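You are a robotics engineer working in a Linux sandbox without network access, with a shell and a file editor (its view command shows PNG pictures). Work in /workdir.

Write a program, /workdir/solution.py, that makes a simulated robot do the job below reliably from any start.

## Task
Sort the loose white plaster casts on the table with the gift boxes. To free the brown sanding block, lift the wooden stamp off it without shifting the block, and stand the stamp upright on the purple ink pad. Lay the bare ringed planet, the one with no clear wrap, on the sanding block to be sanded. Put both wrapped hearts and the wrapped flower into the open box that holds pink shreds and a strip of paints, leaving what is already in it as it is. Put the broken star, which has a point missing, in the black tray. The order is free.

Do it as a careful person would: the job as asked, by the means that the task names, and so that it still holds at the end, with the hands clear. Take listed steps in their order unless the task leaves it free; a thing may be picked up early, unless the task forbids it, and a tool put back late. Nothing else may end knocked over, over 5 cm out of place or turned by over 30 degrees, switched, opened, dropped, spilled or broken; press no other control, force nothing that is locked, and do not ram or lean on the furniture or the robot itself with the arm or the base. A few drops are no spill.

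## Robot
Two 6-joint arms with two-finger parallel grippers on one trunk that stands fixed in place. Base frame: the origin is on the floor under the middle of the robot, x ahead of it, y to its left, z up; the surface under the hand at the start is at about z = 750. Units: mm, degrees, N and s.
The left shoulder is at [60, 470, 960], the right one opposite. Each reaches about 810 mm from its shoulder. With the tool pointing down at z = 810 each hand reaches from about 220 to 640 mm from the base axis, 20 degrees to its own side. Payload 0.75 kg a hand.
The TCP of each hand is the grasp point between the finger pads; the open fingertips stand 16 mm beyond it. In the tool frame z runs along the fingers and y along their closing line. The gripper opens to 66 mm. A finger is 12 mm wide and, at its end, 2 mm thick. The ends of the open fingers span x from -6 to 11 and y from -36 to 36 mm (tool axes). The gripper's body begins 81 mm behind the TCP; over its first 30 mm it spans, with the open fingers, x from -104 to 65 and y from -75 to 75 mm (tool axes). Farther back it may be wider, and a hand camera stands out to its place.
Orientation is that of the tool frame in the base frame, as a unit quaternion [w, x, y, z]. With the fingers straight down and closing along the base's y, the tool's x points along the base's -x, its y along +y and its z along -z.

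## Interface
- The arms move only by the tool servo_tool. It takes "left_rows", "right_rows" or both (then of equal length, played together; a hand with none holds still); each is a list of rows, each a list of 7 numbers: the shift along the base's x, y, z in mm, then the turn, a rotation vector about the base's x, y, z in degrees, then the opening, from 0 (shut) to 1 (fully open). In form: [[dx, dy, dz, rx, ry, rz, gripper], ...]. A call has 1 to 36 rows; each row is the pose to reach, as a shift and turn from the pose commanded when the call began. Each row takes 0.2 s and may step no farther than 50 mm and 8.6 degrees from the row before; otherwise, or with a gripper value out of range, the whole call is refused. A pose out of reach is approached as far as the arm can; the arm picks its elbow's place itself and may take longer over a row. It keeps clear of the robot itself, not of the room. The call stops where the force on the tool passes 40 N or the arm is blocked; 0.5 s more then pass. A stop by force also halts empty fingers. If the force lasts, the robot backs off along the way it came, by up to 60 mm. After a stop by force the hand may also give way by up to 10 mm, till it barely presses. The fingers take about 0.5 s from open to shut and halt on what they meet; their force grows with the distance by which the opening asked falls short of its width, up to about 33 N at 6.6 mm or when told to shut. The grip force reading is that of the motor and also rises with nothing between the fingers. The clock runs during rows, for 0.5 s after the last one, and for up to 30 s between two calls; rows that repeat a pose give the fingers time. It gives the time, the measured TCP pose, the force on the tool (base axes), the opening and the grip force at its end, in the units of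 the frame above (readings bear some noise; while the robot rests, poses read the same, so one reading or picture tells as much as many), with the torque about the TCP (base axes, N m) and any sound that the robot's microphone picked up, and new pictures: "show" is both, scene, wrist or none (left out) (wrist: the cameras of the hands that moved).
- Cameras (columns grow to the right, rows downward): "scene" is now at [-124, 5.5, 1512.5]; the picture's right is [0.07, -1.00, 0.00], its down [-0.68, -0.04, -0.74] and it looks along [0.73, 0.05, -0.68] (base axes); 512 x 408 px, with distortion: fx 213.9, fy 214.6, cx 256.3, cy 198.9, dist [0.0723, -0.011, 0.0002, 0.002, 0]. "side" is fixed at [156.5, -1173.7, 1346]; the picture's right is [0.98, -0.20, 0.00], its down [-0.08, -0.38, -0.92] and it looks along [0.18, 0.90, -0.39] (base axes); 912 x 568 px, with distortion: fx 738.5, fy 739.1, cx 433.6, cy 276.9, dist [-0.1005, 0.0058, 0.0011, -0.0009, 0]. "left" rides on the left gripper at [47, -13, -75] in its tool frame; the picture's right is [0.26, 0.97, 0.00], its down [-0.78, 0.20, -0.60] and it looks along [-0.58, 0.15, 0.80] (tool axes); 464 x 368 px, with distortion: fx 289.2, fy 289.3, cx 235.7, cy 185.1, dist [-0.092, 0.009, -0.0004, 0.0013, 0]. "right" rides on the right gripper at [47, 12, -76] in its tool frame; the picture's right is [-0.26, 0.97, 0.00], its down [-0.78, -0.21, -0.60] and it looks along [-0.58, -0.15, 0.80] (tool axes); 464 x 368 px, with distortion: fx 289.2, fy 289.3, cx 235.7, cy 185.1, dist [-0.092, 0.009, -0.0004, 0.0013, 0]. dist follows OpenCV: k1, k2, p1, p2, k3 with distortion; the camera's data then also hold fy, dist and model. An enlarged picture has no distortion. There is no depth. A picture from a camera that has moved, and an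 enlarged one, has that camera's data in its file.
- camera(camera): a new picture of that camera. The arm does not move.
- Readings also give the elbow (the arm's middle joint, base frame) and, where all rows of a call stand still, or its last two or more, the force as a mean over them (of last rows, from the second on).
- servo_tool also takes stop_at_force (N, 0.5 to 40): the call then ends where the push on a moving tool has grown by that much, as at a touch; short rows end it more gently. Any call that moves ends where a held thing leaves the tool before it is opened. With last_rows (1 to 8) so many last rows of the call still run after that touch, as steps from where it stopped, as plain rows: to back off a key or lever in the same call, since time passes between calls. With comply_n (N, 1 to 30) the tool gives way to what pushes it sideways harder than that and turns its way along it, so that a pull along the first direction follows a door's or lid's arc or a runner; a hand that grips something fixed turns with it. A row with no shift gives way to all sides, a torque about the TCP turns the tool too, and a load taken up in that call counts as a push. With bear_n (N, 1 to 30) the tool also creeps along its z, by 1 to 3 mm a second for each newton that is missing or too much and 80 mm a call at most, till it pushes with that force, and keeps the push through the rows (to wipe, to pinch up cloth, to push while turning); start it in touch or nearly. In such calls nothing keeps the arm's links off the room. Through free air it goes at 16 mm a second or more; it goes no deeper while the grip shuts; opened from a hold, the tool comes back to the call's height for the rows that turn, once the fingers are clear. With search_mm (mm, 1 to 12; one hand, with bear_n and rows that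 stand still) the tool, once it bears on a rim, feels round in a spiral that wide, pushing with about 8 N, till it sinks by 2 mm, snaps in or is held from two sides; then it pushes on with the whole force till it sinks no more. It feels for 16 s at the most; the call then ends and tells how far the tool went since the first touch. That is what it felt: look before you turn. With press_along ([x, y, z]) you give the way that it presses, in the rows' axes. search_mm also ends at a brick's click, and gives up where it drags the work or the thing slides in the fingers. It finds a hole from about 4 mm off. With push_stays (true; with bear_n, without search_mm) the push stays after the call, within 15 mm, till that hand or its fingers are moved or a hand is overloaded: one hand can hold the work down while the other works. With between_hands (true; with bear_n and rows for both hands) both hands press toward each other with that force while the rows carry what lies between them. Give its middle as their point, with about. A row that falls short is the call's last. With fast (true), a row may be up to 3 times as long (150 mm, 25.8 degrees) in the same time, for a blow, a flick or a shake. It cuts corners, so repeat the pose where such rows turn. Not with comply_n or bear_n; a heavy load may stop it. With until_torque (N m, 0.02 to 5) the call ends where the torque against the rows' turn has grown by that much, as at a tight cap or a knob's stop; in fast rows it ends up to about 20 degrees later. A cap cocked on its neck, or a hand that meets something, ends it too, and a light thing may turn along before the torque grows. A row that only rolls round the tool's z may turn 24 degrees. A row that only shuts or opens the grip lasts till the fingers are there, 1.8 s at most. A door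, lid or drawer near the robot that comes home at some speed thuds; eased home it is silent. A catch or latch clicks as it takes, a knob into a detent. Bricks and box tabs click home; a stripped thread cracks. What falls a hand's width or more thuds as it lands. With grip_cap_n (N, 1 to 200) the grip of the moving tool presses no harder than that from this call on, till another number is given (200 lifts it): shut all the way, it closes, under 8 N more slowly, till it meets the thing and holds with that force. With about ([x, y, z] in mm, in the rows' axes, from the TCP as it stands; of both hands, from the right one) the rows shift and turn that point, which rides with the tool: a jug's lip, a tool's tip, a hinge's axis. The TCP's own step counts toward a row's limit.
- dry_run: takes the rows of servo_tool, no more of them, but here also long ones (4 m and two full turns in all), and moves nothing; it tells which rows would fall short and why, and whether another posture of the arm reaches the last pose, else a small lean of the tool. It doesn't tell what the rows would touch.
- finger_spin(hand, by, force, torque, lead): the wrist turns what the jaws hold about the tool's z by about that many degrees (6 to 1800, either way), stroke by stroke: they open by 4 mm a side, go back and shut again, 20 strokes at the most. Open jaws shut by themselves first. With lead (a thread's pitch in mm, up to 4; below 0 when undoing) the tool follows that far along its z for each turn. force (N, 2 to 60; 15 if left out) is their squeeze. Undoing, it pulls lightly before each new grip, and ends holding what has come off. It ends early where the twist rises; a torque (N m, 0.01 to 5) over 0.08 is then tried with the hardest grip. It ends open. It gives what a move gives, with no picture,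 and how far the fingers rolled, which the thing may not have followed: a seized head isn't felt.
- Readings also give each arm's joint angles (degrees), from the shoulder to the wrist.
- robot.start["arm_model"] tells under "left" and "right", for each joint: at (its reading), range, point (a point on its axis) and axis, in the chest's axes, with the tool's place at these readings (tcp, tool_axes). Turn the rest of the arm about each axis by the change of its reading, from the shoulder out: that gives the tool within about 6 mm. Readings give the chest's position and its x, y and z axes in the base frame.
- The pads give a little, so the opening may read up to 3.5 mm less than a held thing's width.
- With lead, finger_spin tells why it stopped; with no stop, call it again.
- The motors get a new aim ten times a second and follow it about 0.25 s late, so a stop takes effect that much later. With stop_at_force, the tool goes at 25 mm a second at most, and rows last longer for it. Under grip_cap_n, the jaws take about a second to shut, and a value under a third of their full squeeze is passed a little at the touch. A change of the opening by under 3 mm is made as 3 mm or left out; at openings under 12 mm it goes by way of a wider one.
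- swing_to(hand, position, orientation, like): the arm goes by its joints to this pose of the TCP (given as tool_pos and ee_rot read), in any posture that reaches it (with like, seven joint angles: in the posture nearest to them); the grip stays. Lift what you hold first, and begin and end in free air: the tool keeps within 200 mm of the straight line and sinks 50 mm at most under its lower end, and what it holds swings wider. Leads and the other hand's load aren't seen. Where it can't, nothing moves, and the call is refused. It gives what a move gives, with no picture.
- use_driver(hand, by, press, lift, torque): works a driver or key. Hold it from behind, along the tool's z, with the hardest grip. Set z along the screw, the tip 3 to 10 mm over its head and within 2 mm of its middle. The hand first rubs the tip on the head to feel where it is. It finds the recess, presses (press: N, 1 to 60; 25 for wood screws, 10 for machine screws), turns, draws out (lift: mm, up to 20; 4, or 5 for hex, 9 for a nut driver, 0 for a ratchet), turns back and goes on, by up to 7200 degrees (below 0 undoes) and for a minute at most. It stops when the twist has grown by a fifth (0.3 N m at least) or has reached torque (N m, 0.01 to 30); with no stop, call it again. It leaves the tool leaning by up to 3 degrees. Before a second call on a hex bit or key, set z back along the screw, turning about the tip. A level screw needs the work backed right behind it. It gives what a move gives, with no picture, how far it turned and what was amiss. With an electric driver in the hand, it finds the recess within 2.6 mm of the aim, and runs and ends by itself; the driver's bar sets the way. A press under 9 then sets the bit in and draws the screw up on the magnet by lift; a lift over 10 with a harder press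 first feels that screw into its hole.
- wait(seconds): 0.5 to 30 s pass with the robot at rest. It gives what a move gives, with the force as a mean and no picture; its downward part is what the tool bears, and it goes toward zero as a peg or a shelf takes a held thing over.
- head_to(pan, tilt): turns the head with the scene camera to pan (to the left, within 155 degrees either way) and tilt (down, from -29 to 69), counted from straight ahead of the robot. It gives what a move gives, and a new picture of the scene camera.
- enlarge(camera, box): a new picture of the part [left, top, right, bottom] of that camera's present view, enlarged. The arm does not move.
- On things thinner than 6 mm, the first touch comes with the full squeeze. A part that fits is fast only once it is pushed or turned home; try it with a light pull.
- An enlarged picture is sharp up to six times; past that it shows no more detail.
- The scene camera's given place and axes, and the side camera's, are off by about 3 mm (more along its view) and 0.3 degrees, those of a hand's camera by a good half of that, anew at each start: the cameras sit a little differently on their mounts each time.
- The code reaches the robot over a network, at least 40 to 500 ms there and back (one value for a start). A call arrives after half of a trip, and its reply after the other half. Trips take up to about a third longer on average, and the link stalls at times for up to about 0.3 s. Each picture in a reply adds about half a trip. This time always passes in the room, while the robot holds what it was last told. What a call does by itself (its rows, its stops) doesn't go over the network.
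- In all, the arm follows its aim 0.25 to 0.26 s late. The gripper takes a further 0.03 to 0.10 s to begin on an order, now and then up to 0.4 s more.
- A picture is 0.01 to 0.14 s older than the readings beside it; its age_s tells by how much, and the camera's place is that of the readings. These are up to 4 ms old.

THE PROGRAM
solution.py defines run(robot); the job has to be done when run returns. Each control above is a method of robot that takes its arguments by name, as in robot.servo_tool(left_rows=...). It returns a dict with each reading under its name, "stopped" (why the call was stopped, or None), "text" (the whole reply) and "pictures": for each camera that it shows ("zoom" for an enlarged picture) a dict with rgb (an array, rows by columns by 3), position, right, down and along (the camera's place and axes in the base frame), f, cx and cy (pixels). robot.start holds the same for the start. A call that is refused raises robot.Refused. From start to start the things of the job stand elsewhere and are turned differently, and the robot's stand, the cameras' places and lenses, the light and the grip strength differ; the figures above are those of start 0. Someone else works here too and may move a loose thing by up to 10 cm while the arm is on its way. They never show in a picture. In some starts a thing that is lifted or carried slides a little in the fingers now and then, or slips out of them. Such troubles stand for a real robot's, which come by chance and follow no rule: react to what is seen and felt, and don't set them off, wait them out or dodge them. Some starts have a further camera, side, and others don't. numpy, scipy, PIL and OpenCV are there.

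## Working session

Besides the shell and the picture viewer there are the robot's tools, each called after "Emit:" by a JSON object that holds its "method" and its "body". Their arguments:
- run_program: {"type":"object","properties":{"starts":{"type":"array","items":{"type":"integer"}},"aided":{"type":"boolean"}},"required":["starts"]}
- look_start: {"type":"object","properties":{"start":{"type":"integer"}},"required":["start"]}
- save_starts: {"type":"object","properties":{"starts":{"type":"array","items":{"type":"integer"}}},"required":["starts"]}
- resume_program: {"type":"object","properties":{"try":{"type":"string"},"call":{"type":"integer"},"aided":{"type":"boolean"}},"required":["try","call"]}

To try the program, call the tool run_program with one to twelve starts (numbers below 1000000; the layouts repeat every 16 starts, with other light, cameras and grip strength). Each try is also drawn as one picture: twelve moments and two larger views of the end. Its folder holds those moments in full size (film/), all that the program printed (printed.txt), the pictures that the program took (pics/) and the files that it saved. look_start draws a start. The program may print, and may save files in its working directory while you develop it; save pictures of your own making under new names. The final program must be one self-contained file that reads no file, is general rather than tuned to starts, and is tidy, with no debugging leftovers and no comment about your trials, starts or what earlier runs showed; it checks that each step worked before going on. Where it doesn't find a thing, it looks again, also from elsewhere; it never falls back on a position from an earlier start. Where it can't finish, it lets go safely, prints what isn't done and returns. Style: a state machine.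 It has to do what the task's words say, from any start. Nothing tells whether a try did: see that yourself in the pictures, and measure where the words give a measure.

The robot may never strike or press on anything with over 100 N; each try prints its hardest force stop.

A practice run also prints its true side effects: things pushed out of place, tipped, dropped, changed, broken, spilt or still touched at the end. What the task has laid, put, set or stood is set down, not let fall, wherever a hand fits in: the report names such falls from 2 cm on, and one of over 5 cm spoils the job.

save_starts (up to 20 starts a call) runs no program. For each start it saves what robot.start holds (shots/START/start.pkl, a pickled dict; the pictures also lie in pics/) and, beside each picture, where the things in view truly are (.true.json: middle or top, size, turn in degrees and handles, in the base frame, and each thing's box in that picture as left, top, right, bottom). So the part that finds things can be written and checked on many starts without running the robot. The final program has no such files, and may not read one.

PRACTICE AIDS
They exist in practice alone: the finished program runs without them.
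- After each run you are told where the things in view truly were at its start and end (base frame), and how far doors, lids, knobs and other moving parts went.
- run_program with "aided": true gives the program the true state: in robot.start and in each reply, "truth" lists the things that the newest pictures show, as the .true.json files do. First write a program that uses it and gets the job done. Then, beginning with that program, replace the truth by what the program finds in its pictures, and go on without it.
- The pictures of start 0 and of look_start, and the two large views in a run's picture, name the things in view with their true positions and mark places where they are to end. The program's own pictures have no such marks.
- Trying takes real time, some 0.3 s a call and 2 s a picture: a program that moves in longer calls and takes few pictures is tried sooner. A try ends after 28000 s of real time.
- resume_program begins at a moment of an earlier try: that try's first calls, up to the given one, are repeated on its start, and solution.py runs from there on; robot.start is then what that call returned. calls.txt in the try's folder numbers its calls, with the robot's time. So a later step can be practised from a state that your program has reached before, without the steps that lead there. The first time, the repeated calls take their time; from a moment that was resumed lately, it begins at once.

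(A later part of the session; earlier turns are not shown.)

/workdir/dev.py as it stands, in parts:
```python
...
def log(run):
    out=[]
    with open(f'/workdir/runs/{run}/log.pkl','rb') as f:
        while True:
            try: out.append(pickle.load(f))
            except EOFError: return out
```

```bash
cd /workdir; for n in 110 114 117 109; do echo == $n; grep -E "^MOVE|shut miss|carried miss|set miss|!!|TROUBLE" runs/022_start$n/debug.txt | sed -E 's/ +/ /g; s/ to \[.*//' | awk '/^MOVE/{printf "\n%s |", $0; next} {sub(/ miss/,""); gsub(/\[ /,"["); n=split($0,w," "); printf " %s z%s %s", w[1], w[4], w[n-2]}' | cut -c1-200; echo; done; python3 - <<'E'
from dev import *
import numpy as np
for run in ('022_start110','022_start114','022_start117','022_start109'):
    print(run,[round(r[k[:-5]+'_grip_force']) for c,n,o,r in log(run) for k in o if k.endswith('_rows') and 'grip_cap_n' in o and o[k][0][6]==0])
E
```

```text
== 110

MOVE heart: left y-138 l-24 q5=71 room10 turn-20 up32 bk43 tip0 slot 63.0 cost32 | shut z0.9 55.0 carried z-1.1 54.6 set z0.6 54.6
MOVE stamp: right y-41 l8 q5=55 room10 turn80 up16 bk0 tip0 slot None cost6 | shut z0.2 25.0 carried z0.3 25.0 set z-4.1 25.0
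MOVE broken star: right y-81 l12 q5=29 room20 turn-60 up32 bk0 tip0 slot None cost7 | shut z0.4 41.7 carried z-0.8 41.7 set z1. 41.3
MOVE PRE planet: right y93 l20 q5=21 room4 turn0 PUSH slot None cost26 |
MOVE planet: right y177 l8 q5=39 room8 turn-110 up16 bk0 tip0 slot None cost8 | shut z1.4 43.7 carried z-1.1 43.7 set z-0.3 43.7
MOVE PRE flower: left y-43 l20 q5=25 room13 turn-30 up16 bk0 tip0 slot None cost23 | shut z1.9 42.5 carried z0.5 42.5 set z1.7 42.5
MOVE flower: left y49 l12 q5=16 room11 turn-50 up32 bk26 tip0 slot -63.0 cost34 | shut z1.1 53.0 carried z0.3 53.0 set z-0.2 53.0
MOVE heart: left y-110 l-12 q5=26 room16 turn-50 up32 bk11 tip9 slot 0.0 cost21 | shut z1.8 54.6 carried z-0.5 54.2 set z5. 54.2

== 114

MOVE heart: left y-135 l-20 q5=82 room8 turn-20 up32 bk40 tip0 slot 63.0 cost31 | shut z0.7 54.2 carried z2. 54.2 set z-1.3 54.2
MOVE stamp: right y60 l4 q5=51 room10 turn-90 up16 bk0 tip0 slot None cost6 | shut z-0.7 25.2 carried z-1.8 25.2 set z-1.5 24.8
MOVE broken star: right y-177 l4 q5=35 room18 turn0 up32 bk0 tip0 slot None cost5 | shut z1. 41.6 carried z-1.7 41.6 set z0.8 41.6
MOVE PRE planet: right y-88 l-20 q5=29 room4 turn0 PUSH slot None cost26 |
MOVE planet: right y172 l16 q5=53 room6 turn-100 up16 bk0 tip0 slot None cost10 | shut z1.4 43.8 carried z0.6 43.8 set z0.7 43.8
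MOVE flower: left y-154 l-8 q5=18 room14 turn-50 up32 bk24 tip9 slot -63.0 cost30 | shut z1. 42.7 carried z-1.6 42.7 set z-1.6 42.7
MOVE PRE heart: left y74 l-20 q5=33 room6 turn0 PUSH slot None cost64 |
MOVE heart: left y-121 l8 q5=30 room10 turn-70 up32 bk0 tip18 slot 0.0 cost18 | shut z0.4 54.2 carried z0. 54.2 set z5.6 54.2

== 117

MOVE heart: right y-136 l-20 q5=24 room8 turn-20 up32 bk41 tip9 slot 63.0 cost34 | shut z1.9 54.4 carried z-0.5 54.4 set z0.5 54.4
MOVE stamp: right y-41 l8 q5=47 room10 turn80 up16 bk0 tip0 slot None cost5 | shut z-0.7 24.6 carried z-0.1 24.6 set z-1.8 24.6
MOVE broken star: right y33 l-8 q5=33 room44 turn-10 up32 bk0 tip0 slot None cost5 | shut z0.9 41.6 carried z0.2 41.6 set z0.5 41.3
MOVE PRE planet: right y-86 l-20 q5=30 room6 turn0 PUSH slot None cost23 |
MOVE planet: right y169 l16 q5=48 room9 turn-90 up16 bk0 tip0 slot None cost7 | shut z1.6 43.8 carried z-0.9 43.8 set z2.2 43.8
MOVE flower: left y-104 l-12 q5=30 room12 turn-80 up24 bk0 tip0 slot -63.0 cost23 | shut z0.7 52.5 carried z-0.2 52.5 set z0.3 52.5
MOVE PRE heart: left y-49 l36 q5=24 room15 turn0 up16 bk0 tip0 slot None cost30 | shut z1.1 54.4 carried z0.1 54.4 set z0.7 54.4
MOVE heart: left y-141 l-4 q5=28 room17 turn-60 up32 bk29 tip9 slot 0.0 cost29 | shut z0. 54.4 carried z-0.6 54.4 set z2.7 54.4

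== 109

MOVE heart: right y-137 l-24 q5=31 room10 turn0 up32 bk38 tip9 slot -63.0 cost42 | shut z4.5 55.1 carried z-0.9 55.1 set z5.7 55.1
MOVE stamp: right y56 l4 q5=50 room11 turn-80 up16 bk0 tip0 slot None cost5 | shut z-0.8 24.7 carried z-0.4 24.7 set z-0.3 24.7
MOVE broken star: right y75 l-4 q5=33 room33 turn-40 up32 bk0 tip0 slot None cost5 | shut z1.3 41.3 carried z-0.8 41.3 set z0.1 41.3
MOVE PRE planet: right y93 l20 q5=31 room6 turn0 PUSH slot None cost24 |
MOVE planet: right y168 l16 q5=54 room9 turn-100 up16 bk0 tip0 slot None cost7 | shut z1.4 43.9 carried z0.4 42.7 set z6.7 42.7
MOVE flower: left y69 l12 q5=33 room9 turn-60 up32 bk0 tip9 slot 63.0 cost16 | shut z2.1 52.4 carried z-1. 52.4 set z0.3 52.4
MOVE PRE heart: left y134 l-36 q5=24 room21 turn0 up16 bk0 tip0 slot None cost26 | shut z2.3 54.1 carried z1.4 54.1 set z1.6 54.1
MOVE heart: left y-145 l-8 q5=27 room16 turn-10 up32 bk29 tip9 slot 0.0 cost28 | shut z1.2 55.1 carried z-1.2 55.1 set z4.5 55.1

022_start110 [32, 33, 32, 33, 33, 33, 33]
022_start114 [29, 29, 28, 29, 29, 29]
022_start117 [29, 28, 29, 29, 29, 29, 29]
022_start109 [33, 33, 33, 33, 33, 33, 33]
```

```bash
cd /workdir; ls; wc -l src/*.py solution.py; cat build.py
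```

```text
V13.pkl
an1.py
an2.py
an3.py
an4.py
an5.py
an6.py
build.py
cal.pkl
dbg.py
debug.txt
dev.py
devlib.py
endv.py
exp1.py
exp2.py
exp3.py
exp4.py
m1.py
m2.py
m3.py
mont.py
pf.py
pics
reg0.py
runs
shots
solution.py
src
src_018
src_021
start0
sub.py
t1.py
t10.py
t11.py
t12.py
t13.py
t14.py
t15.py
t16.py
t17.py
t18.py
t19.py
t2.py
t20.py
t21.py
t22.py
t23.py
t24.py
t25.py
t26.py
t27.py
t28.py
t29.py
t3.py
t30.py
t31.py
t32.py
t33.py
t34.py
t35.py
t36.py
t37.py
t38.py
t39.py
t4.py
t40.py
t41.py
t42.py
t43.py
t44.py
t45.py
t46.py
t47.py
t5.py
t6.py
t7.py
t8.py
t9.py
tab.py
tr.py
v
x1.py
x2.py
x3.py
x4.py
x5.py
   152 src/a_base.py
    51 src/b_kin.py
    80 src/c_survey.py
   173 src/d_things.py
   254 src/e_find.py
   298 src/f_arm.py
   329 src/g_plan.py
   351 src/h_job.py
   112 src/z_debug.py
  1812 solution.py
  3612 total
import glob,sys,re
final='final' in sys.argv
parts=[open(f).read().rstrip('\n') for f in sorted(glob.glob('/workdir/src/*.py')) if not (final and 'z_debug' in f)]
text='\n\n\n'.join(parts)+'\n'
if final: text=''.join(l for l in text.splitlines(True) if '# DEBUG' not in l)
text=text.replace('TEST = ""','TEST = %r'%' '.join(sys.argv[1:]))
open('/workdir/solution.py','w').write(text)
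compile(text,'solution.py','exec'); print(len(text.splitlines()),'lines')
```

```bash
cd /workdir; cat src/a_base.py src/b_kin.py src/c_survey.py src/d_things.py
```

```text
"""Sorts plaster casts on a table with two soft, roughly calibrated arms.

The head camera maps the table and finds the things by their outlines. Each
hand learns where it truly is by matching its own pictures to that map. Every
grasp and carry is planned against a model of the hand and of what stands
around it. A state machine (class Job) runs the steps and checks each of them.

Units are mm and degrees, in the robot's base frame unless noted.
"""
import contextlib
import itertools
import re
from dataclasses import dataclass, field, replace

import cv2
import numpy as np
from scipy.spatial.transform import Rotation

TABLE_Z = 750.0
UP = np.array([0.0, 0.0, 1.0])


# --------------------------------------------------------------------------
# Geometry
# --------------------------------------------------------------------------

def turn_about(axis, degrees):
    """Rotation matrices about the x (0), y (1) or z (2) axis."""
    angle = np.radians(degrees)
    i, j = (axis + 1) % 3, (axis + 2) % 3
    out = np.zeros(np.shape(angle) + (3, 3))
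    out[..., axis, axis] = 1.0
    out[..., i, i] = out[..., j, j] = np.cos(angle)
    out[..., j, i] = np.sin(angle)
    out[..., i, j] = -np.sin(angle)
    return out


def from_vector(degrees):
    return Rotation.from_rotvec(degrees, degrees=True).as_matrix()


def to_vector(matrix):
    return Rotation.from_matrix(matrix).as_rotvec(degrees=True)


def wrap(degrees, period=360.0):
    return (degrees + period / 2) % period - period / 2


def unit(vectors):
    return vectors / (np.linalg.norm(vectors, axis=-1, keepdims=True) + 1e-9)


@dataclass(frozen=True)
class Pose:
    """A place and an orientation (its columns are the frame's axes)."""
    at: np.ndarray
    axes: np.ndarray

    @staticmethod
    def level(x, y, z, yaw):
        return Pose(np.array([x, y, z], float), turn_about(2, yaw))

    @property
    def yaw(self):
        return float(np.degrees(np.arctan2(self.axes[1, 0], self.axes[0, 0])))

    def __matmul__(self, other):
        return Pose(self.at + self.axes @ other.at, self.axes @ other.axes)

    def inverse(self):
        return Pose(-self.axes.T @ self.at, self.axes.T)

    def to_base(self, points):
        return np.asarray(points, float) @ self.axes.T + self.at

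    def to_local(self, points):
        return (np.asarray(points, float) - self.at) @ self.axes

    def shifted(self, shift):
        return Pose(self.at + shift, self.axes)

    def nudged(self, step):
        """Shifted by step[:3] and turned by the rotation vector step[3:]."""
        return Pose(self.at + step[:3], from_vector(step[3:]) @ self.axes)

    def step_to(self, other):
        return np.r_[other.at - self.at, to_vector(other.axes @ self.axes.T)]

    def line_to(self, other, mm=10.0, degrees=4.0):
        """Evenly spaced poses up to the other one, without this one."""
        step = self.step_to(other)
        count = int(np.ceil(max(np.linalg.norm(step[:3]) / mm, np.linalg.norm(step[3:]) / degrees, 1)))
        return [self.nudged(step * k / count) for k in range(1, count + 1)]


@dataclass(frozen=True)
class View:
    """A picture with its camera; the pose's axes are right, down and along."""
    rgb: np.ndarray
    pose: Pose
    focal: np.ndarray
    centre: np.ndarray
    dist: np.ndarray

    @staticmethod
    def of(picture):
        axes = np.stack([picture["right"], picture["down"], picture["along"]], axis=1)
        return View(picture["rgb"],
                    Pose(np.array(picture["position"], float), Rotation.from_matrix(axes).as_matrix()),
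                    np.array([picture["f"], picture.get("fy", picture["f"])]),
                    np.array([picture["cx"], picture["cy"]]),
                    np.array(picture.get("dist", np.zeros(5)), float))

    def project(self, points):
        """Pixels of points; those far outside the field of view get -9999."""
        local = self.pose.to_local(points)
        depth = np.maximum(local[..., 2], 1e-3)
        x, y = local[..., 0] / depth, local[..., 1] / depth
        r2 = x * x + y * y
        k1, k2, p1, p2 = self.dist[:4]
        scale = 1 + k1 * r2 + k2 * r2 * r2
        bent = np.stack([x * scale + 2 * p1 * x * y + p2 * (r2 + 2 * x * x),
                         y * scale + p1 * (r2 + 2 * y * y) + 2 * p2 * x * y], axis=-1)
        return np.where(r2[..., None] < 2.5, bent * self.focal + self.centre, -9999.0)

    def shows(self, pixels, border=2):
        height, width = self.rgb.shape[:2]
        return ((pixels >= border) & (pixels < [width - border, height - border])).all(axis=-1)


def sample(image, pixels):
    """The image's values at an array of pixels, interpolated."""
    flat = np.asarray(pixels, np.float32).reshape(-1, 2)
    grid = np.pad(flat, ((0, -len(flat) % 512), (0, 0))).reshape(-1, 512, 2)
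    values = cv2.remap(image, grid, None, cv2.INTER_LINEAR, borderMode=cv2.BORDER_REPLICATE)
    return values.reshape((-1,) + image.shape[2:])[:len(flat)].reshape(np.shape(pixels)[:-1] + image.shape[2:])


def blur(image, sigma):
    return cv2.GaussianBlur(image, (0, 0), sigma)


def disc(radius):
    return cv2.getStructuringElement(cv2.MORPH_ELLIPSE, (2 * radius + 1, 2 * radius + 1))


class Trouble(Exception):
    """A step didn't go as planned; the job looks again and tries anew."""


# --------------------------------------------------------------------------
# Arm kinematics: waist, shoulder, elbow, forearm roll, wrist pitch, hand spin
# --------------------------------------------------------------------------

UPPER_ARM, ELBOW_BEND, FOREARM, WRIST_TO_TCP = 305.85, 11.22, 300.0, 200.0
SHOULDERS = {"left": np.array([60.0, 470.0, 960.0]), "right": np.array([60.0, -470.0, 960.0])}
JOINT_LOW = np.array([-175.0, -104.0, 2.0, -175.0, -105.0, -175.0])
JOINT_HIGH = np.array([175.0, 70.0, 178.0, 175.0, 126.0, 175.0])
WRIST_TO_TOOL = turn_about(1, 90.0)


def chain(side, joints):
    """Elbow, wrist, TCP and tool axes for an array of joint angles."""
    q = np.asarray(joints, float)
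    waist = turn_about(2, q[..., 0])
    elbow = SHOULDERS[side] + (waist @ turn_about(1, q[..., 1] + ELBOW_BEND))[..., 2] * UPPER_ARM
    forearm = waist @ turn_about(1, q[..., 1] + q[..., 2] - 90.0)
    wrist = elbow + forearm[..., 0] * FOREARM
    axes = forearm @ turn_about(0, q[..., 3]) @ turn_about(1, q[..., 4]) @ turn_about(0, q[..., 5]) @ WRIST_TO_TOOL
    return elbow, wrist, wrist + axes[..., 2] * WRIST_TO_TCP, axes


def forward(side, joints):
    return Pose(*chain(side, joints)[2:])


def inverse(side, at, axes):
    """Joint angles (elbow up, wrist bent down) for arrays of poses; NaN beyond reach."""
    wrist = at - axes[..., 2] * WRIST_TO_TCP - SHOULDERS[side]
    waist = np.degrees(np.arctan2(wrist[..., 1], wrist[..., 0]))
    out, height = np.hypot(wrist[..., 0], wrist[..., 1]), wrist[..., 2]
    span = np.hypot(out, height)
    cosine = (UPPER_ARM ** 2 + span ** 2 - FOREARM ** 2) / (2 * UPPER_ARM * span)
    rise = np.arctan2(height, out) + np.arccos(np.where(np.abs(cosine) < 1, cosine, np.nan))
    slope = np.degrees(np.arctan2(height - UPPER_ARM * np.sin(rise), out - UPPER_ARM * np.cos(rise)))
    shoulder = 90.0 - np.degrees(rise) - ELBOW_BEND
    rest = np.swapaxes(turn_about(2, waist) @ turn_about(1, -slope), -1, -2) @ axes @ WRIST_TO_TOOL.T
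    return np.stack([waist, shoulder, 90.0 - slope - shoulder,
                     np.degrees(np.arctan2(rest[..., 1, 0], -rest[..., 2, 0])),
                     np.degrees(np.arccos(np.clip(rest[..., 0, 0], -1, 1))),
                     np.degrees(np.arctan2(rest[..., 0, 1], rest[..., 0, 2]))], axis=-1)


def hand_axes(yaw, lean=0.0):
    """Tool axes: fingers down, leaned about their closing line, then turned.

    At yaw 0 the fingers close along y and a positive lean tips the hand toward the robot.
    """
    return turn_about(2, yaw) @ turn_about(1, 180.0 - lean)


# --------------------------------------------------------------------------
# The head camera's survey of the table
# --------------------------------------------------------------------------

HEAD_TILT = 55.0
SURVEY_FOCAL = 1100.0
WOOD = np.array([78.0, 55.0, 42.0])
WORK_AREA = (np.array([200.0, -700.0]), np.array([700.0, 700.0]))


def stitch(tiles, low, high):
    """One picture, without distortion, of a part of the table, from enlarged tiles."""
    frame = View(None, tiles[0].pose, np.full(2, SURVEY_FOCAL), np.zeros(2), np.zeros(5))
    corners = frame.project(list(itertools.product(*zip([*low, TABLE_Z], [*high, TABLE_Z + 120]))))
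    centre = -np.floor(corners.min(axis=0))
    width, height = (corners.max(axis=0) + centre).astype(int)
    total, weight = np.zeros((height, width, 3), np.float32), np.zeros((height, width, 1), np.float32)
    for tile in tiles:
        scale = SURVEY_FOCAL / tile.focal
        matrix = np.c_[np.diag(scale), centre - scale * tile.centre]
        inner = np.pad(np.ones(np.subtract(tile.rgb.shape[:2], 4), np.uint8), 2)
        share = cv2.warpAffine(cv2.distanceTransform(inner, cv2.DIST_L1, 3), matrix, (width, height))[..., None] ** 2
        total += share * cv2.warpAffine(tile.rgb, matrix, (width, height), flags=cv2.INTER_CUBIC)
        weight += share
    picture = np.where(weight > 0, total / np.maximum(weight, 1e-9), np.nan)
    return replace(frame, rgb=balanced(picture), centre=centre)


def balanced(rgb):
    """The picture with its colours scaled so that the table's wood has its usual colour."""
    red, green, blue = np.moveaxis(np.log(rgb + 2), -1, 0)
    wood = (np.abs(red - green - 0.38) < 0.14) & (np.abs(green - blue - 0.25) < 0.25) & (red > 3.6)
    return np.float32(rgb * (WOOD - 2) / np.median(rgb[wood], axis=0) if wood.any() else rgb)


def survey(robot, low, high):
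    """A sharp view of the table between two corners; what it doesn't cover is NaN."""
    head = View.of(robot.camera(camera="scene")["pictures"]["scene"])
    size = np.array(head.rgb.shape[1::-1])
    half = size / 2 * head.focal / SURVEY_FOCAL
    xs, ys = np.meshgrid(np.linspace(low[0], high[0], 5), np.linspace(low[1], high[1], 9))
    pixels = np.clip(head.project(np.stack([xs, ys, np.full(xs.shape, TABLE_Z)], axis=-1)), 0, size).reshape(-1, 2)
    first, last = pixels.min(axis=0), pixels.max(axis=0)
    counts = np.ceil((last - first) / (1.9 * half)).astype(int)
    tiles = []
    for index in itertools.product(*map(range, counts)):
        middle = np.clip((first + last) / 2 + (index - (counts - 1) / 2) * 1.9 * half, half, size - half)
        box = np.round(np.r_[middle - half, middle + half]).astype(int).tolist()
        tiles.append(View.of(robot.enlarge(camera="scene", box=box)["pictures"]["zoom"]))
    return stitch(tiles, low, high)


@dataclass(frozen=True)
class Chart:
    """A view redrawn on a level plane, one pixel a millimetre; rows run along x."""
    rgb: np.ndarray
    seen: np.ndarray
    corner: np.ndarray
    eye: np.ndarray

    @staticmethod
    def of(view, low, high, z):
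        corner = np.array([*np.floor(low), z], float)
        rows, columns = np.mgrid[:int(high[0] - low[0]), :int(high[1] - low[1])]
        pixels = view.project(corner + np.stack([rows, columns, 0 * rows], axis=-1))
        rgb = sample(view.rgb.astype(np.float32), pixels)
        seen = view.shows(pixels) & np.isfinite(rgb).all(axis=-1)
        return Chart(np.where(seen[..., None], rgb, np.float32(0)), seen, corner, view.pose.at)

    def pixels(self, points):
        """Column and row at which points of any height appear."""
        rays = np.asarray(points, float) - self.eye
        flat = self.eye + rays * ((self.corner[2] - self.eye[2]) / rays[..., 2:])
        return (flat - self.corner)[..., 1::-1]

    def points(self, pixels, z):
        """The points at height z that appear at these columns and rows."""
        pixels = np.asarray(pixels, float)
        rays = self.corner + np.stack([pixels[..., 1], pixels[..., 0], 0 * pixels[..., 0]], axis=-1) - self.eye
        return self.eye + rays * ((z - self.eye[2]) / rays[..., 2:])
# --------------------------------------------------------------------------
# What the things look like and how they can be held
# --------------------------------------------------------------------------

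def ring(radius, count=36):
    """A closed outline; the radius is a number or a function of the angle in radians."""
    angles = np.linspace(0, 2 * np.pi, count, endpoint=False)
    return np.stack([np.cos(angles), np.sin(angles)], axis=1) * np.c_[radius(angles) if callable(radius) else radius]


def oblong(length, width, corner=2.0):
    arc = ring(corner, 16) @ turn_about(2, 11.25)[:2, :2].T
    return arc + np.sign(arc) * [length / 2 - corner, width / 2 - corner]


def mirrored(half):
    return np.array(half + [(-x, y) for x, y in reversed(half) if x], float)


def layers(outline, profile):
    """Level slices through a body, from an outline and its (height, scale) profile."""
    heights, scales = np.transpose(profile)
    levels = np.linspace(heights[0], heights[-1], int(np.ceil((heights[-1] - heights[0]) / 2)) + 1)
    return [np.c_[outline * np.interp(z, heights, scales), np.full(len(outline), z)] for z in levels]


@dataclass(frozen=True)
class Solid:
    """A box whose upright edges are rounded."""
    pose: Pose
    half: np.ndarray
    rounding: float = 0.0

    @staticmethod
    def upright(frame, x, y, half_x, half_y, rounding, bottom, top):
        middle = frame @ Pose.level(x, y, (bottom + top) / 2, 0)
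        return Solid(middle, np.array([half_x, half_y, (top - bottom) / 2]), rounding)

    def distance(self, points):
        """From the points to the surface; below zero inside."""
        beyond = np.abs(self.pose.to_local(points)) - self.half + [self.rounding, self.rounding, 0]
        x, y, z = np.moveaxis(beyond, -1, 0)
        flat = np.hypot(np.maximum(x, 0), np.maximum(y, 0)) + np.minimum(np.maximum(x, y), 0) - self.rounding
        return np.hypot(np.maximum(flat, 0), np.maximum(z, 0)) + np.minimum(np.maximum(flat, z), 0)

    def outlines(self):
        outline = oblong(*2 * self.half[:2], max(self.rounding, 0.1))
        return [self.pose.to_base(points) for points in layers(outline, [(-self.half[2], 1.0), (self.half[2], 1.0)])]


@dataclass(frozen=True)
class Grip:
    """A way to hold a thing, in its own frame."""
    at: tuple           # the point midway between the two contacts
    across: float       # direction of the closing line
    width: float
    opening: float
    depth: float = 12.0  # where along the tool's z the pads touch
    cost: float = 0.0

    def hand(self, flip, lean):
        """The hand's pose; at any lean its fingertips come equally low."""
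        axes = hand_axes(self.across - 90 + flip, lean)
        rise = 6 * abs(axes[2, 0]) - (17 - self.depth) * (1 + axes[2, 2])
        ahead = 4 * axes[:, 2] * [1, 1, 0]      # leaning pads reach a cast's foot with their rear corners
        return Pose(self.at + rise * UP + ahead - axes @ [2.5, 0, self.depth], axes)


@dataclass(frozen=True, eq=False)
class Kind:
    name: str
    colour: str         # a key of colour_shares
    slices: list        # the part of it that shows in that colour
    period: float       # the turn after which it looks the same
    core: float         # radius of a disc that its colour about fills
    solids: list        # x, y, half length, half width, rounding, bottom, top
    grips: list = field(default_factory=list)
    forks: list = field(default_factory=list)   # places of the parted fingers from which they can push it along

    @property
    def height(self):
        return max(solid[-1] for solid in self.solids)


WRAPPED = [(1, 1.0), (12, 1.0), (16, 0.86), (19, 0.6)]
HEART = Kind("heart", "plaster",
             layers(mirrored([(0, -28.5), (6, -23), (19, -10), (27, -1), (30.5, 6), (31, 12), (29, 19), (24, 24.5),
                              (17, 27), (9, 26), (0, 22.5)]), WRAPPED), 360, 20,
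             [(15, 11, 17, 17, 17, 0, 20), (-15, 11, 17, 17, 17, 0, 20), (0, -1, 20, 20, 20, 0, 20),
              (0, -20, 8, 8, 8, 0, 18)],
             [Grip((6 * side, 4 + off / 6, 5), 90 - side * (46 + off), 55, 66, cost=abs(off) / 2)
              for side in (-1, 1) for off in (-7, 0, 7)])
FLOWER = Kind("flower", "plaster", layers(ring(lambda a: 27.4 + 1.7 * np.cos(6 * a), 72), WRAPPED), 60, 20,
              [(0, 0, 29, 29, 29, 0, 20)], [Grip((0, 0, 5), across, 53, 66) for across in (30, 90, 150)])
STAR = Kind("broken star", "plaster",
            layers(np.array([(0, -15.7), (22.3, -26.5), (19.3, -2), (36.5, 15), (28, 17.5), (16.7, 13.5), (6.3, 19),
                             (-3.7, 15), (-14.2, 18.7), (-25.7, 15.5), (-37, 16), (-19.7, -2), (-22.7, -26.5)]),
                   [(2, 1.0), (10, 1.0), (15, 0.84), (18, 0.6)]), 360, 20,
            [(0, -3, 21, 22, 3, 0, 18), (0, 12, 36, 7, 5, 0, 16)],
            [Grip((0, -4, 5), 90, 43, 62)])
PLANET = Kind("planet", "plaster",
              layers(ring(22.7), [(7, 1.0), (13, 1.0), (17, 0.85), (20, 0.6)])
              + layers(ring(1.0) * [38, 11.5], [(7, 1.0), (11, 1.0), (14, 0.85)]), 180, 20,
              [(0, 0, 23, 23, 23, 0, 20), (0, 0, 38, 8, 8, 0, 14)],
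              [Grip((0, 0, 5), across, 46, 62) for across in (90, 76, 104)],
              [Grip((0, side * y, 5), across, 54, 66, cost=17 - y + abs(across) / 3)
               for side in (-1, 1) for y in (13, 15, 17) for across in (-6, 0, 6)])
STAMP = Kind("stamp", "smooth tan",
             layers(oblong(59, 29), [(25, 1.0)])
             + layers(ring(1.0), [(26, 7), (42, 5.5), (52, 10.5), (62, 13.5), (70, 12.5), (78, 9.3)]), 180, 10,
             [(0, 0, 30.5, 15.5, 1, 0, 25), (0, 0, 15, 15, 15, 25, 78)],
             [Grip((0, 0, 65), across, 27, 60, -3) for across in range(0, 180, 15)])
BLOCK = Kind("sanding block", "tan", layers(oblong(109, 62, 3), [(31, 1.0)]), 180, 42, [(0, 0, 55, 31, 3, 0, 31)])
PAD = Kind("ink pad", "purple", layers(oblong(87, 55), [(14, 1.0)]), 180, 34, [(0, 0, 47, 32, 2, 0, 14.5)])
SPONGE = Kind("sponge", "green", layers(oblong(94, 66, 6), [(32, 1.0)]), 180, 44, [(0, 0, 47, 33, 5, 0, 32)])
TRAY = Kind("black tray", "black", layers(oblong(148, 104, 11), [(23, 1.0)]), 180, 55,
            [(0, side * 48, 74, 4, 0, 0, 24) for side in (-1, 1)]
            + [(side * 70, 0, 4, 52, 0, 0, 24) for side in (-1, 1)])
BOX = Kind("open box", "paints", layers(oblong(108, 222), [(0, 1.0), (55, 1.0)]), 360, 0,
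           [(side * 52, 0, 2, 111, 0, 0, 56) for side in (-1, 1)]
           + [(0, side * 107, 54, 4, 0, 0, 56) for side in (-1, 1)]
           + [(0, 0, 52, 105, 0, 0, 38), (27, 0, 14, 86, 10, 0, 50)])
CASTS = (HEART, FLOWER, STAR, PLANET)
TRAY_FLOOR = 4.0
BOX_SLOTS = (-63.0, 63.0, 0.0)      # places along the box for one cast each
BOX_FILL = 40.0                     # height of what already lies there
PAINT_POTS = {"pink": -71.0, "orange": -42.5, "grass": -14.0, "yellow": 14.5, "blue": 72.0}
PAINT_ROW, PAINT_TOP = 26.5, 50.0


def lid_of(box):
    """The open lid with its side flaps and tuck flap, from the pose of the box."""
    lid = box @ Pose(np.array([54.0, 0.0, 55.0]), turn_about(1, 25.0))
    return ([Solid.upright(lid, 0, 0, 2, 108, 0, 0, 108), Solid.upright(box, 97, 0, 4, 108, 0, 150, 203)]
            + [Solid.upright(lid, -18, side * 112, 18, 5, 0, 12, 100) for side in (-1, 1)]
            + [Solid.upright(box, 76, side * 111, 22, 4, 0, 150, 198) for side in (-1, 1)])


def stacks_behind(box):
    """The stacked gift boxes against which the open box stands."""
    frame = Pose.level(*box.at, 0.0)
    return [Solid.upright(frame, 330, 190, 228, 300, 0, 0, 228), Solid.upright(frame, 330, -230, 225, 125, 0, 0, 172),
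            Solid.upright(frame, 200, 422, 122, 58, 0, 168, 228), Solid.upright(frame, 200, 307, 104, 58, 0, 168, 228)]


def is_on_table(point, box, margin=0.0):
    """Whether the point lies that far inside the edge of the table that the open box stands on."""
    x, y, _ = point - box.at
    return x > margin - 40 and margin - 775 < y < 520 - 4 * margin


def before_table(box, mm=70.0):
    """What lies that far or farther before the middle of the open box, which stands at the table's edge."""
    return Solid.upright(Pose.level(*box.at, 0.0), -mm - 120, 0, 120, 1000, 0, 0, 2)


@dataclass(frozen=True, eq=False)
class Thing:
    """A thing where it was seen; its frame lies under its middle."""
    kind: Kind
    pose: Pose
    score: float = 1.0

    def outlines(self):
        return [self.pose.to_base(points) for points in self.kind.slices]

    def solids(self):
        return [Solid.upright(self.pose, *solid) for solid in self.kind.solids]

    def covers(self, point, margin=0.0):
        """Whether the point lies over the thing, that far inside its edge."""
        half = np.abs(np.concatenate(self.kind.slices)[:, :2]).max(axis=0)
        return bool((np.abs(self.pose.to_local(point)[:2]) < half - margin).all())
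```

```bash
cd /workdir; cat src/e_find.py
```

```text
# --------------------------------------------------------------------------
# Finding things by colour and outline
# --------------------------------------------------------------------------

SEEN = 0.4      # the least score of a match
SURE = 0.5      # of a cast that may lie anywhere, since other white things resemble it
STILL = 0.25    # and of one that only confirms where a thing was


def ramp(values, zero, one):
    return np.clip((values - zero) / (one - zero), 0, 1)


def disc_mean(image, radius):
    return cv2.filter2D(image, -1, np.float32(disc(radius) / disc(radius).sum()))


def colour_shares(chart):
    """How far each pixel has each colour, from 0 to 1."""
    red, green, blue = np.moveaxis(np.log(blur(chart.rgb, 0.6) + 2), -1, 0)
    warm, yellow = red - green, green - blue
    rough = ramp(np.abs(green - cv2.medianBlur(green, 5)), 0, 0.05)
    smooth = ramp(blur(rough, 1.6), 0.5, 0.3)
    shares = {
        "plaster": ramp(blue, 3.85, 4.95) * ramp(red - blue, 0.55, 0.3),
        "tan": ramp(warm, 0.06, 0.13) * ramp(yellow, 0.17, 0.27) * ramp(blur(green, 1.2), 4.2, 4.55),
        "smooth tan": ramp(warm, 0.06, 0.15) * ramp(yellow - warm, -0.04, 0.04) * ramp(green, 3.5, 3.9) * smooth,
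        "bright tan": ramp(warm, 0.06, 0.15) * ramp(yellow, 0.17, 0.27) * ramp(green, 4.2, 4.5) * smooth,
        "purple": ramp(-yellow, 0.15, 0.33) * ramp(warm, 0.03, 0.14) * ramp(green, 4.7, 4.4),
        "green": ramp(-warm, 0.15, 0.35) * ramp(yellow, 0.05, 0.2),
        "black": ramp(red - blue, 0.42, 0.14) * ramp(green, 4.6, 4.1),
        "pink": ramp(warm, 0.55, 0.7) * ramp(-yellow, 0.4, 0.55),
        "orange": ramp(warm, 0.45, 0.6) * ramp(yellow, 0.7, 0.9) * ramp(red, 4.6, 4.9),
        "grass": ramp(-warm, 0.8, 1.0) * ramp(yellow, 0.2, 0.35),
        "yellow": ramp(warm, 0.3, 0.2) * ramp(yellow, 0.8, 1.1) * ramp(green, 4.6, 4.9),
        "blue": ramp(-yellow, 0.45, 0.6) * ramp(-warm, 0.6, 0.9),
        "rough": rough,
        "glare": ramp(np.minimum(np.minimum(red, green), blue), 4.3, 4.9),
    }
    return {name: (share * chart.seen).astype(np.float32) for name, share in shares.items()}


def silhouette(chart, outlines, shape, offset=0.0, scale=1):
    mask = np.zeros(shape, np.uint8)
    for points in outlines:
        pixels = np.clip((chart.pixels(points) - offset) * scale, -3e4, 3e4)
        cv2.fillPoly(mask, [np.round(pixels * 16).astype(np.int32)], 1, shift=4)
    return mask


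def best_of(things, least):
    return max((thing for thing in things if thing.score >= least), key=lambda thing: thing.score, default=None)


class Finder:
    """Looks for things in one chart."""

    def __init__(self, chart, least_shown=0.7):
        self.chart = chart
        self.least_shown = least_shown      # an outline of which a smaller share is in view scores less
        self.shares = colour_shares(chart)
        self.clear = chart.seen.astype(np.float32)
        self.free = self.clear.copy()

    def mask(self, solids):
        outlines = [outline for solid in solids for outline in solid.outlines()]
        return cv2.dilate(silhouette(self.chart, outlines, self.clear.shape), disc(1)) > 0

    def skip(self, solids):
        """From now on, looks for nothing on these bodies."""
        self.free[self.mask(solids)] = 0

    def hide(self, things):
        """Takes these things, and no others, to hide the edges of what is looked for."""
        self.clear = np.float32(self.chart.seen & ~self.mask(solid for thing in things for solid in thing.solids()))

    def spots(self, colour, radius, least, count):
        """The pixels round which a disc is filled best by the colour."""
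        share = self.shares[colour] * self.free
        if colour == "plaster":
            share = cv2.morphologyEx(share, cv2.MORPH_OPEN, disc(4))
        fill = disc_mean(share, int(radius))
        fill += 0.2 * blur(fill, radius / 2)
        found = []
        while len(found) < count and fill.max() > least:
            found.append(cv2.minMaxLoc(fill)[3])
            cv2.circle(fill, found[-1], int(2.2 * radius), 0, -1)
        return np.array(found, float).reshape(-1, 2)

    def edge(self, thing):
        """Pixels along the thing's silhouette and the outward directions there."""
        outlines = thing.outlines()
        pixels = self.chart.pixels(np.concatenate(outlines))
        corner = pixels.min(axis=0) - 3
        mask = silhouette(self.chart, outlines, (np.ptp(pixels, axis=0)[::-1] * 2 + 14).astype(int), corner, 2)
        contours, _ = cv2.findContours(mask, cv2.RETR_EXTERNAL, cv2.CHAIN_APPROX_NONE)
        loops = [contour[:, 0] / 2 + corner for contour in contours]
        line = np.concatenate(loops)
        along = unit(np.concatenate([np.roll(loop, -4, axis=0) - np.roll(loop, 4, axis=0) for loop in loops]))
        keep = np.linspace(0, len(line), 90, endpoint=False).astype(int)
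        return line[keep], along[keep, ::-1] * [-1, 1]

    def match(self, thing, reach, step):
        """The thing shifted to where its silhouette meets the most contrast."""
        line, outward = self.edge(thing)
        steps = np.arange(-reach, reach + 1e-6, step)
        shifts = np.stack(np.meshgrid(steps, steps), axis=-1).reshape(-1, 1, 2)
        share, depth = self.shares[thing.kind.colour], 1.0 + step / 2
        inside, outside = line - depth * outward + shifts, line + depth * outward + shifts
        known = sample(self.clear, outside)
        contrast = np.tanh(2.5 * (sample(share, inside) - sample(share, outside)))
        scores = (contrast * known).sum(axis=1) / np.maximum(known.sum(axis=1), self.least_shown * len(line))
        best = np.argmax(scores - 0.002 * np.linalg.norm(shifts[:, 0], axis=1))
        middle = thing.pose.at + UP * thing.kind.slices[len(thing.kind.slices) // 2][0, 2]
        moved = self.chart.points(self.chart.pixels(middle) + shifts[best, 0], middle[2]) - middle
        return Thing(thing.kind, thing.pose.shifted(moved), float(scores[best]))

    def fit(self, thing, reach, swing):
        """The best match within a reach (mm) and a swing (degrees) of the thing."""
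        for step, turn in ((2.0, 8.0), (1.0, 3.0), (0.5, 1.0)):
            turns = np.arange(-np.floor(swing / turn), np.floor(swing / turn) + 1) * turn
            thing = max((self.match(replace(thing, pose=thing.pose.nudged([0, 0, 0, 0, 0, by])), reach, step)
                         for by in turns), key=lambda found: found.score)
            reach, swing = 1.5 * step, 0.75 * turn
        return thing

    def fit_at(self, kind, pixel, z, rise, reach):
        """The best match of a kind standing at height z, of which a spot that much higher was seen."""
        x, y, _ = self.chart.points(pixel, z + rise)
        return self.fit(Thing(kind, Pose.level(x, y, z, 0.0)), reach, kind.period / 2)

    def unless_lace(self, cast):
        """The cast, scoring less if its inside has the fine pattern of lace."""
        inside = cv2.erode(silhouette(self.chart, cast.outlines(), self.clear.shape), disc(3))
        return replace(cast, score=cast.score - 0.15 * ramp(cv2.mean(self.shares["rough"], inside)[0], 0.36, 0.5))

    def pot_radius(self):
        return round(10.5 * (self.chart.eye[2] - self.chart.corner[2]) / (self.chart.eye[2] - TABLE_Z - PAINT_TOP))

    def pots(self):
        """The spots that look like paint pots: their places along the strip, and where they are seen."""
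        return [(along, self.chart.points(pixel, TABLE_Z + PAINT_TOP)[:2])
                for colour, along in PAINT_POTS.items() for pixel in self.spots(colour, self.pot_radius(), 0.55, 3)]

    def refit_box(self, box):
        """The box shifted to where its paint pots put it; it scores nothing if those that should show don't."""
        expected = {along: box.pose.to_base([PAINT_ROW, along, PAINT_TOP]) for along in PAINT_POTS.values()}
        shifts = [at - expected[along][:2] for along, at in self.pots()]
        shifts = [shift for shift in shifts if np.linalg.norm(shift) < 20]
        if shifts:
            return Thing(BOX, box.pose.shifted([*np.median(shifts, axis=0), 0]))
        shown = sample(cv2.erode(self.clear, disc(14)), self.chart.pixels(list(expected.values())))
        return replace(box, score=float(shown.sum() < 1.5))

    def whiteness(self, box):
        """How much of each slot of the box is filled by plain white plaster."""
        plain = self.shares["plaster"] * ramp(blur(self.shares["rough"], 1.6), 0.55, 0.35)
        pixels = self.chart.pixels(box.pose.to_base([[-10, slot, BOX_FILL + 15] for slot in BOX_SLOTS]))
        return dict(zip(BOX_SLOTS, sample(disc_mean(plain, 22), pixels)))

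    def box(self):
        """The open box, told by the row of paint pots in it, some of whose lids may glare."""
        glare = 0.8 * cv2.morphologyEx(self.shares["glare"], cv2.MORPH_TOPHAT, disc(self.pot_radius() + 5))
        fills = {along: disc_mean(np.maximum(self.shares[colour], glare), self.pot_radius())
                 for colour, along in PAINT_POTS.items()}
        yaws, boxes = np.arange(-45, 45, 0.25), []
        directions = turn_about(2, yaws)[..., 1]
        for first, at in self.pots():
            rows = {along: [*at, TABLE_Z + PAINT_TOP] + directions * (along - first) for along in fills}
            scores = np.mean([sample(fills[along], self.chart.pixels(rows[along])) for along in fills], axis=0)
            pose = Pose.level(*at, TABLE_Z, yaws[scores.argmax()]) @ Pose.level(-PAINT_ROW, -first, 0, 0)
            boxes.append(Thing(BOX, pose, float(scores.max())))
        return best_of(boxes, 0.45)


@dataclass
class Scene:
    """What one survey showed."""
    stacks: list
    things: list
    whiteness: dict

    def all(self, kind):
        return [thing for thing in self.things if thing.kind is kind]

    def one(self, kind):
        return next(iter(self.all(kind)), None)

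    def add(self, thing):
        if thing:
            self.things.append(thing)

    def has_one_like(self, thing):
        """Whether a thing of that kind, or for a cast any cast, already lies in about that place."""
        return any(np.linalg.norm(thing.pose.at - other.pose.at) < 35 for other in self.things
                   if other.kind is thing.kind or {other.kind, thing.kind} <= set(CASTS))

    def replaced(self, thing, new):
        return replace(self, things=[new if other is thing else other for other in self.things])

    def support(self, point):
        """The thing that a cast or the stamp at this point stands on; None for the table."""
        return next((thing for thing in self.things
                     if thing.kind in (BLOCK, PAD, SPONGE, TRAY) and thing.covers(point)), None)

    def is_soft(self, point):
        return any(sponge.covers(point) for sponge in self.all(SPONGE))

    def floor(self, point):
        support = self.support(point)
        return TABLE_Z + (0.0 if support is None else TRAY_FLOOR if support.kind is TRAY else support.kind.height)

    def screens(self, z):
        """The things that may hide the edges of one that stands at height z."""
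        return [thing for thing in self.things if thing.kind is BOX or thing.kind in (BLOCK, SPONGE) and z == TABLE_Z]

    def solids(self, without=None):
        solids = self.stacks + [solid for thing in self.things if thing is not without for solid in thing.solids()]
        return solids + [solid for box in self.all(BOX) for solid in lid_of(box.pose)]


def standing_at(finder, scene, kinds, pixel, rise, reach):
    """Matches of the kinds on each support on which they could show at that pixel."""
    for z in {scene.floor(finder.chart.points(pixel, TABLE_Z + height + rise)) for height in (0, 15, 31)}:
        finder.hide(scene.screens(z))
        matches = (finder.fit_at(kind, pixel, z, rise, reach) for kind in kinds)
        yield from (thing for thing in matches if scene.floor(thing.pose.at) == z)


def read_scene(chart, earlier, wanted, phantoms):
    """The things in a chart, no more of a kind than wanted, or None without the box."""
    finder = Finder(chart)
    box, known = finder.box(), earlier and earlier.one(BOX)
    if known and (box is None or np.linalg.norm(box.pose.at - known.pose.at) < 3):
        box = known
    if box is None:
        return None
    scene = Scene(earlier.stacks if earlier else stacks_behind(box.pose), [box], finder.whiteness(box))
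    finder.skip(box.solids() + [before_table(box.pose)] + [solid for thing in phantoms for solid in thing.solids()])
    knobs = finder.spots("bright tan", STAMP.core, 0.5, 8)
    finder.skip(scene.stacks + lid_of(box.pose)[:1])
    for kind in (BLOCK, PAD, SPONGE, TRAY):
        spots = finder.spots(kind.colour, kind.core, 0.3, 4)
        fits = [finder.fit_at(kind, pixel, TABLE_Z, kind.height, 20) for pixel in spots]
        stayed = [finder.match(thing, 1.5, 0.5) for thing in (earlier.all(kind) if earlier else [])]
        scene.add(best_of(fits + [replace(thing, score=thing.score + 0.08) for thing in stayed], SEEN))
    scene.add(best_of((stamp for pixel in knobs for stamp in standing_at(finder, scene, [STAMP], pixel, 68, 12)), SEEN))
    casts = [best_of(map(finder.unless_lace, standing_at(finder, scene, CASTS, pixel, 10, 12)), SURE)
             for pixel in finder.spots("plaster", 20, 0.65, 22)]
    for cast in sorted(filter(None, casts), key=lambda cast: -cast.score):
        is_wanted = len(scene.all(cast.kind)) < wanted[cast.kind]
        if is_wanted and is_on_table(cast.pose.at, box.pose) and not scene.has_one_like(cast):
            scene.add(cast)
    return scene
```

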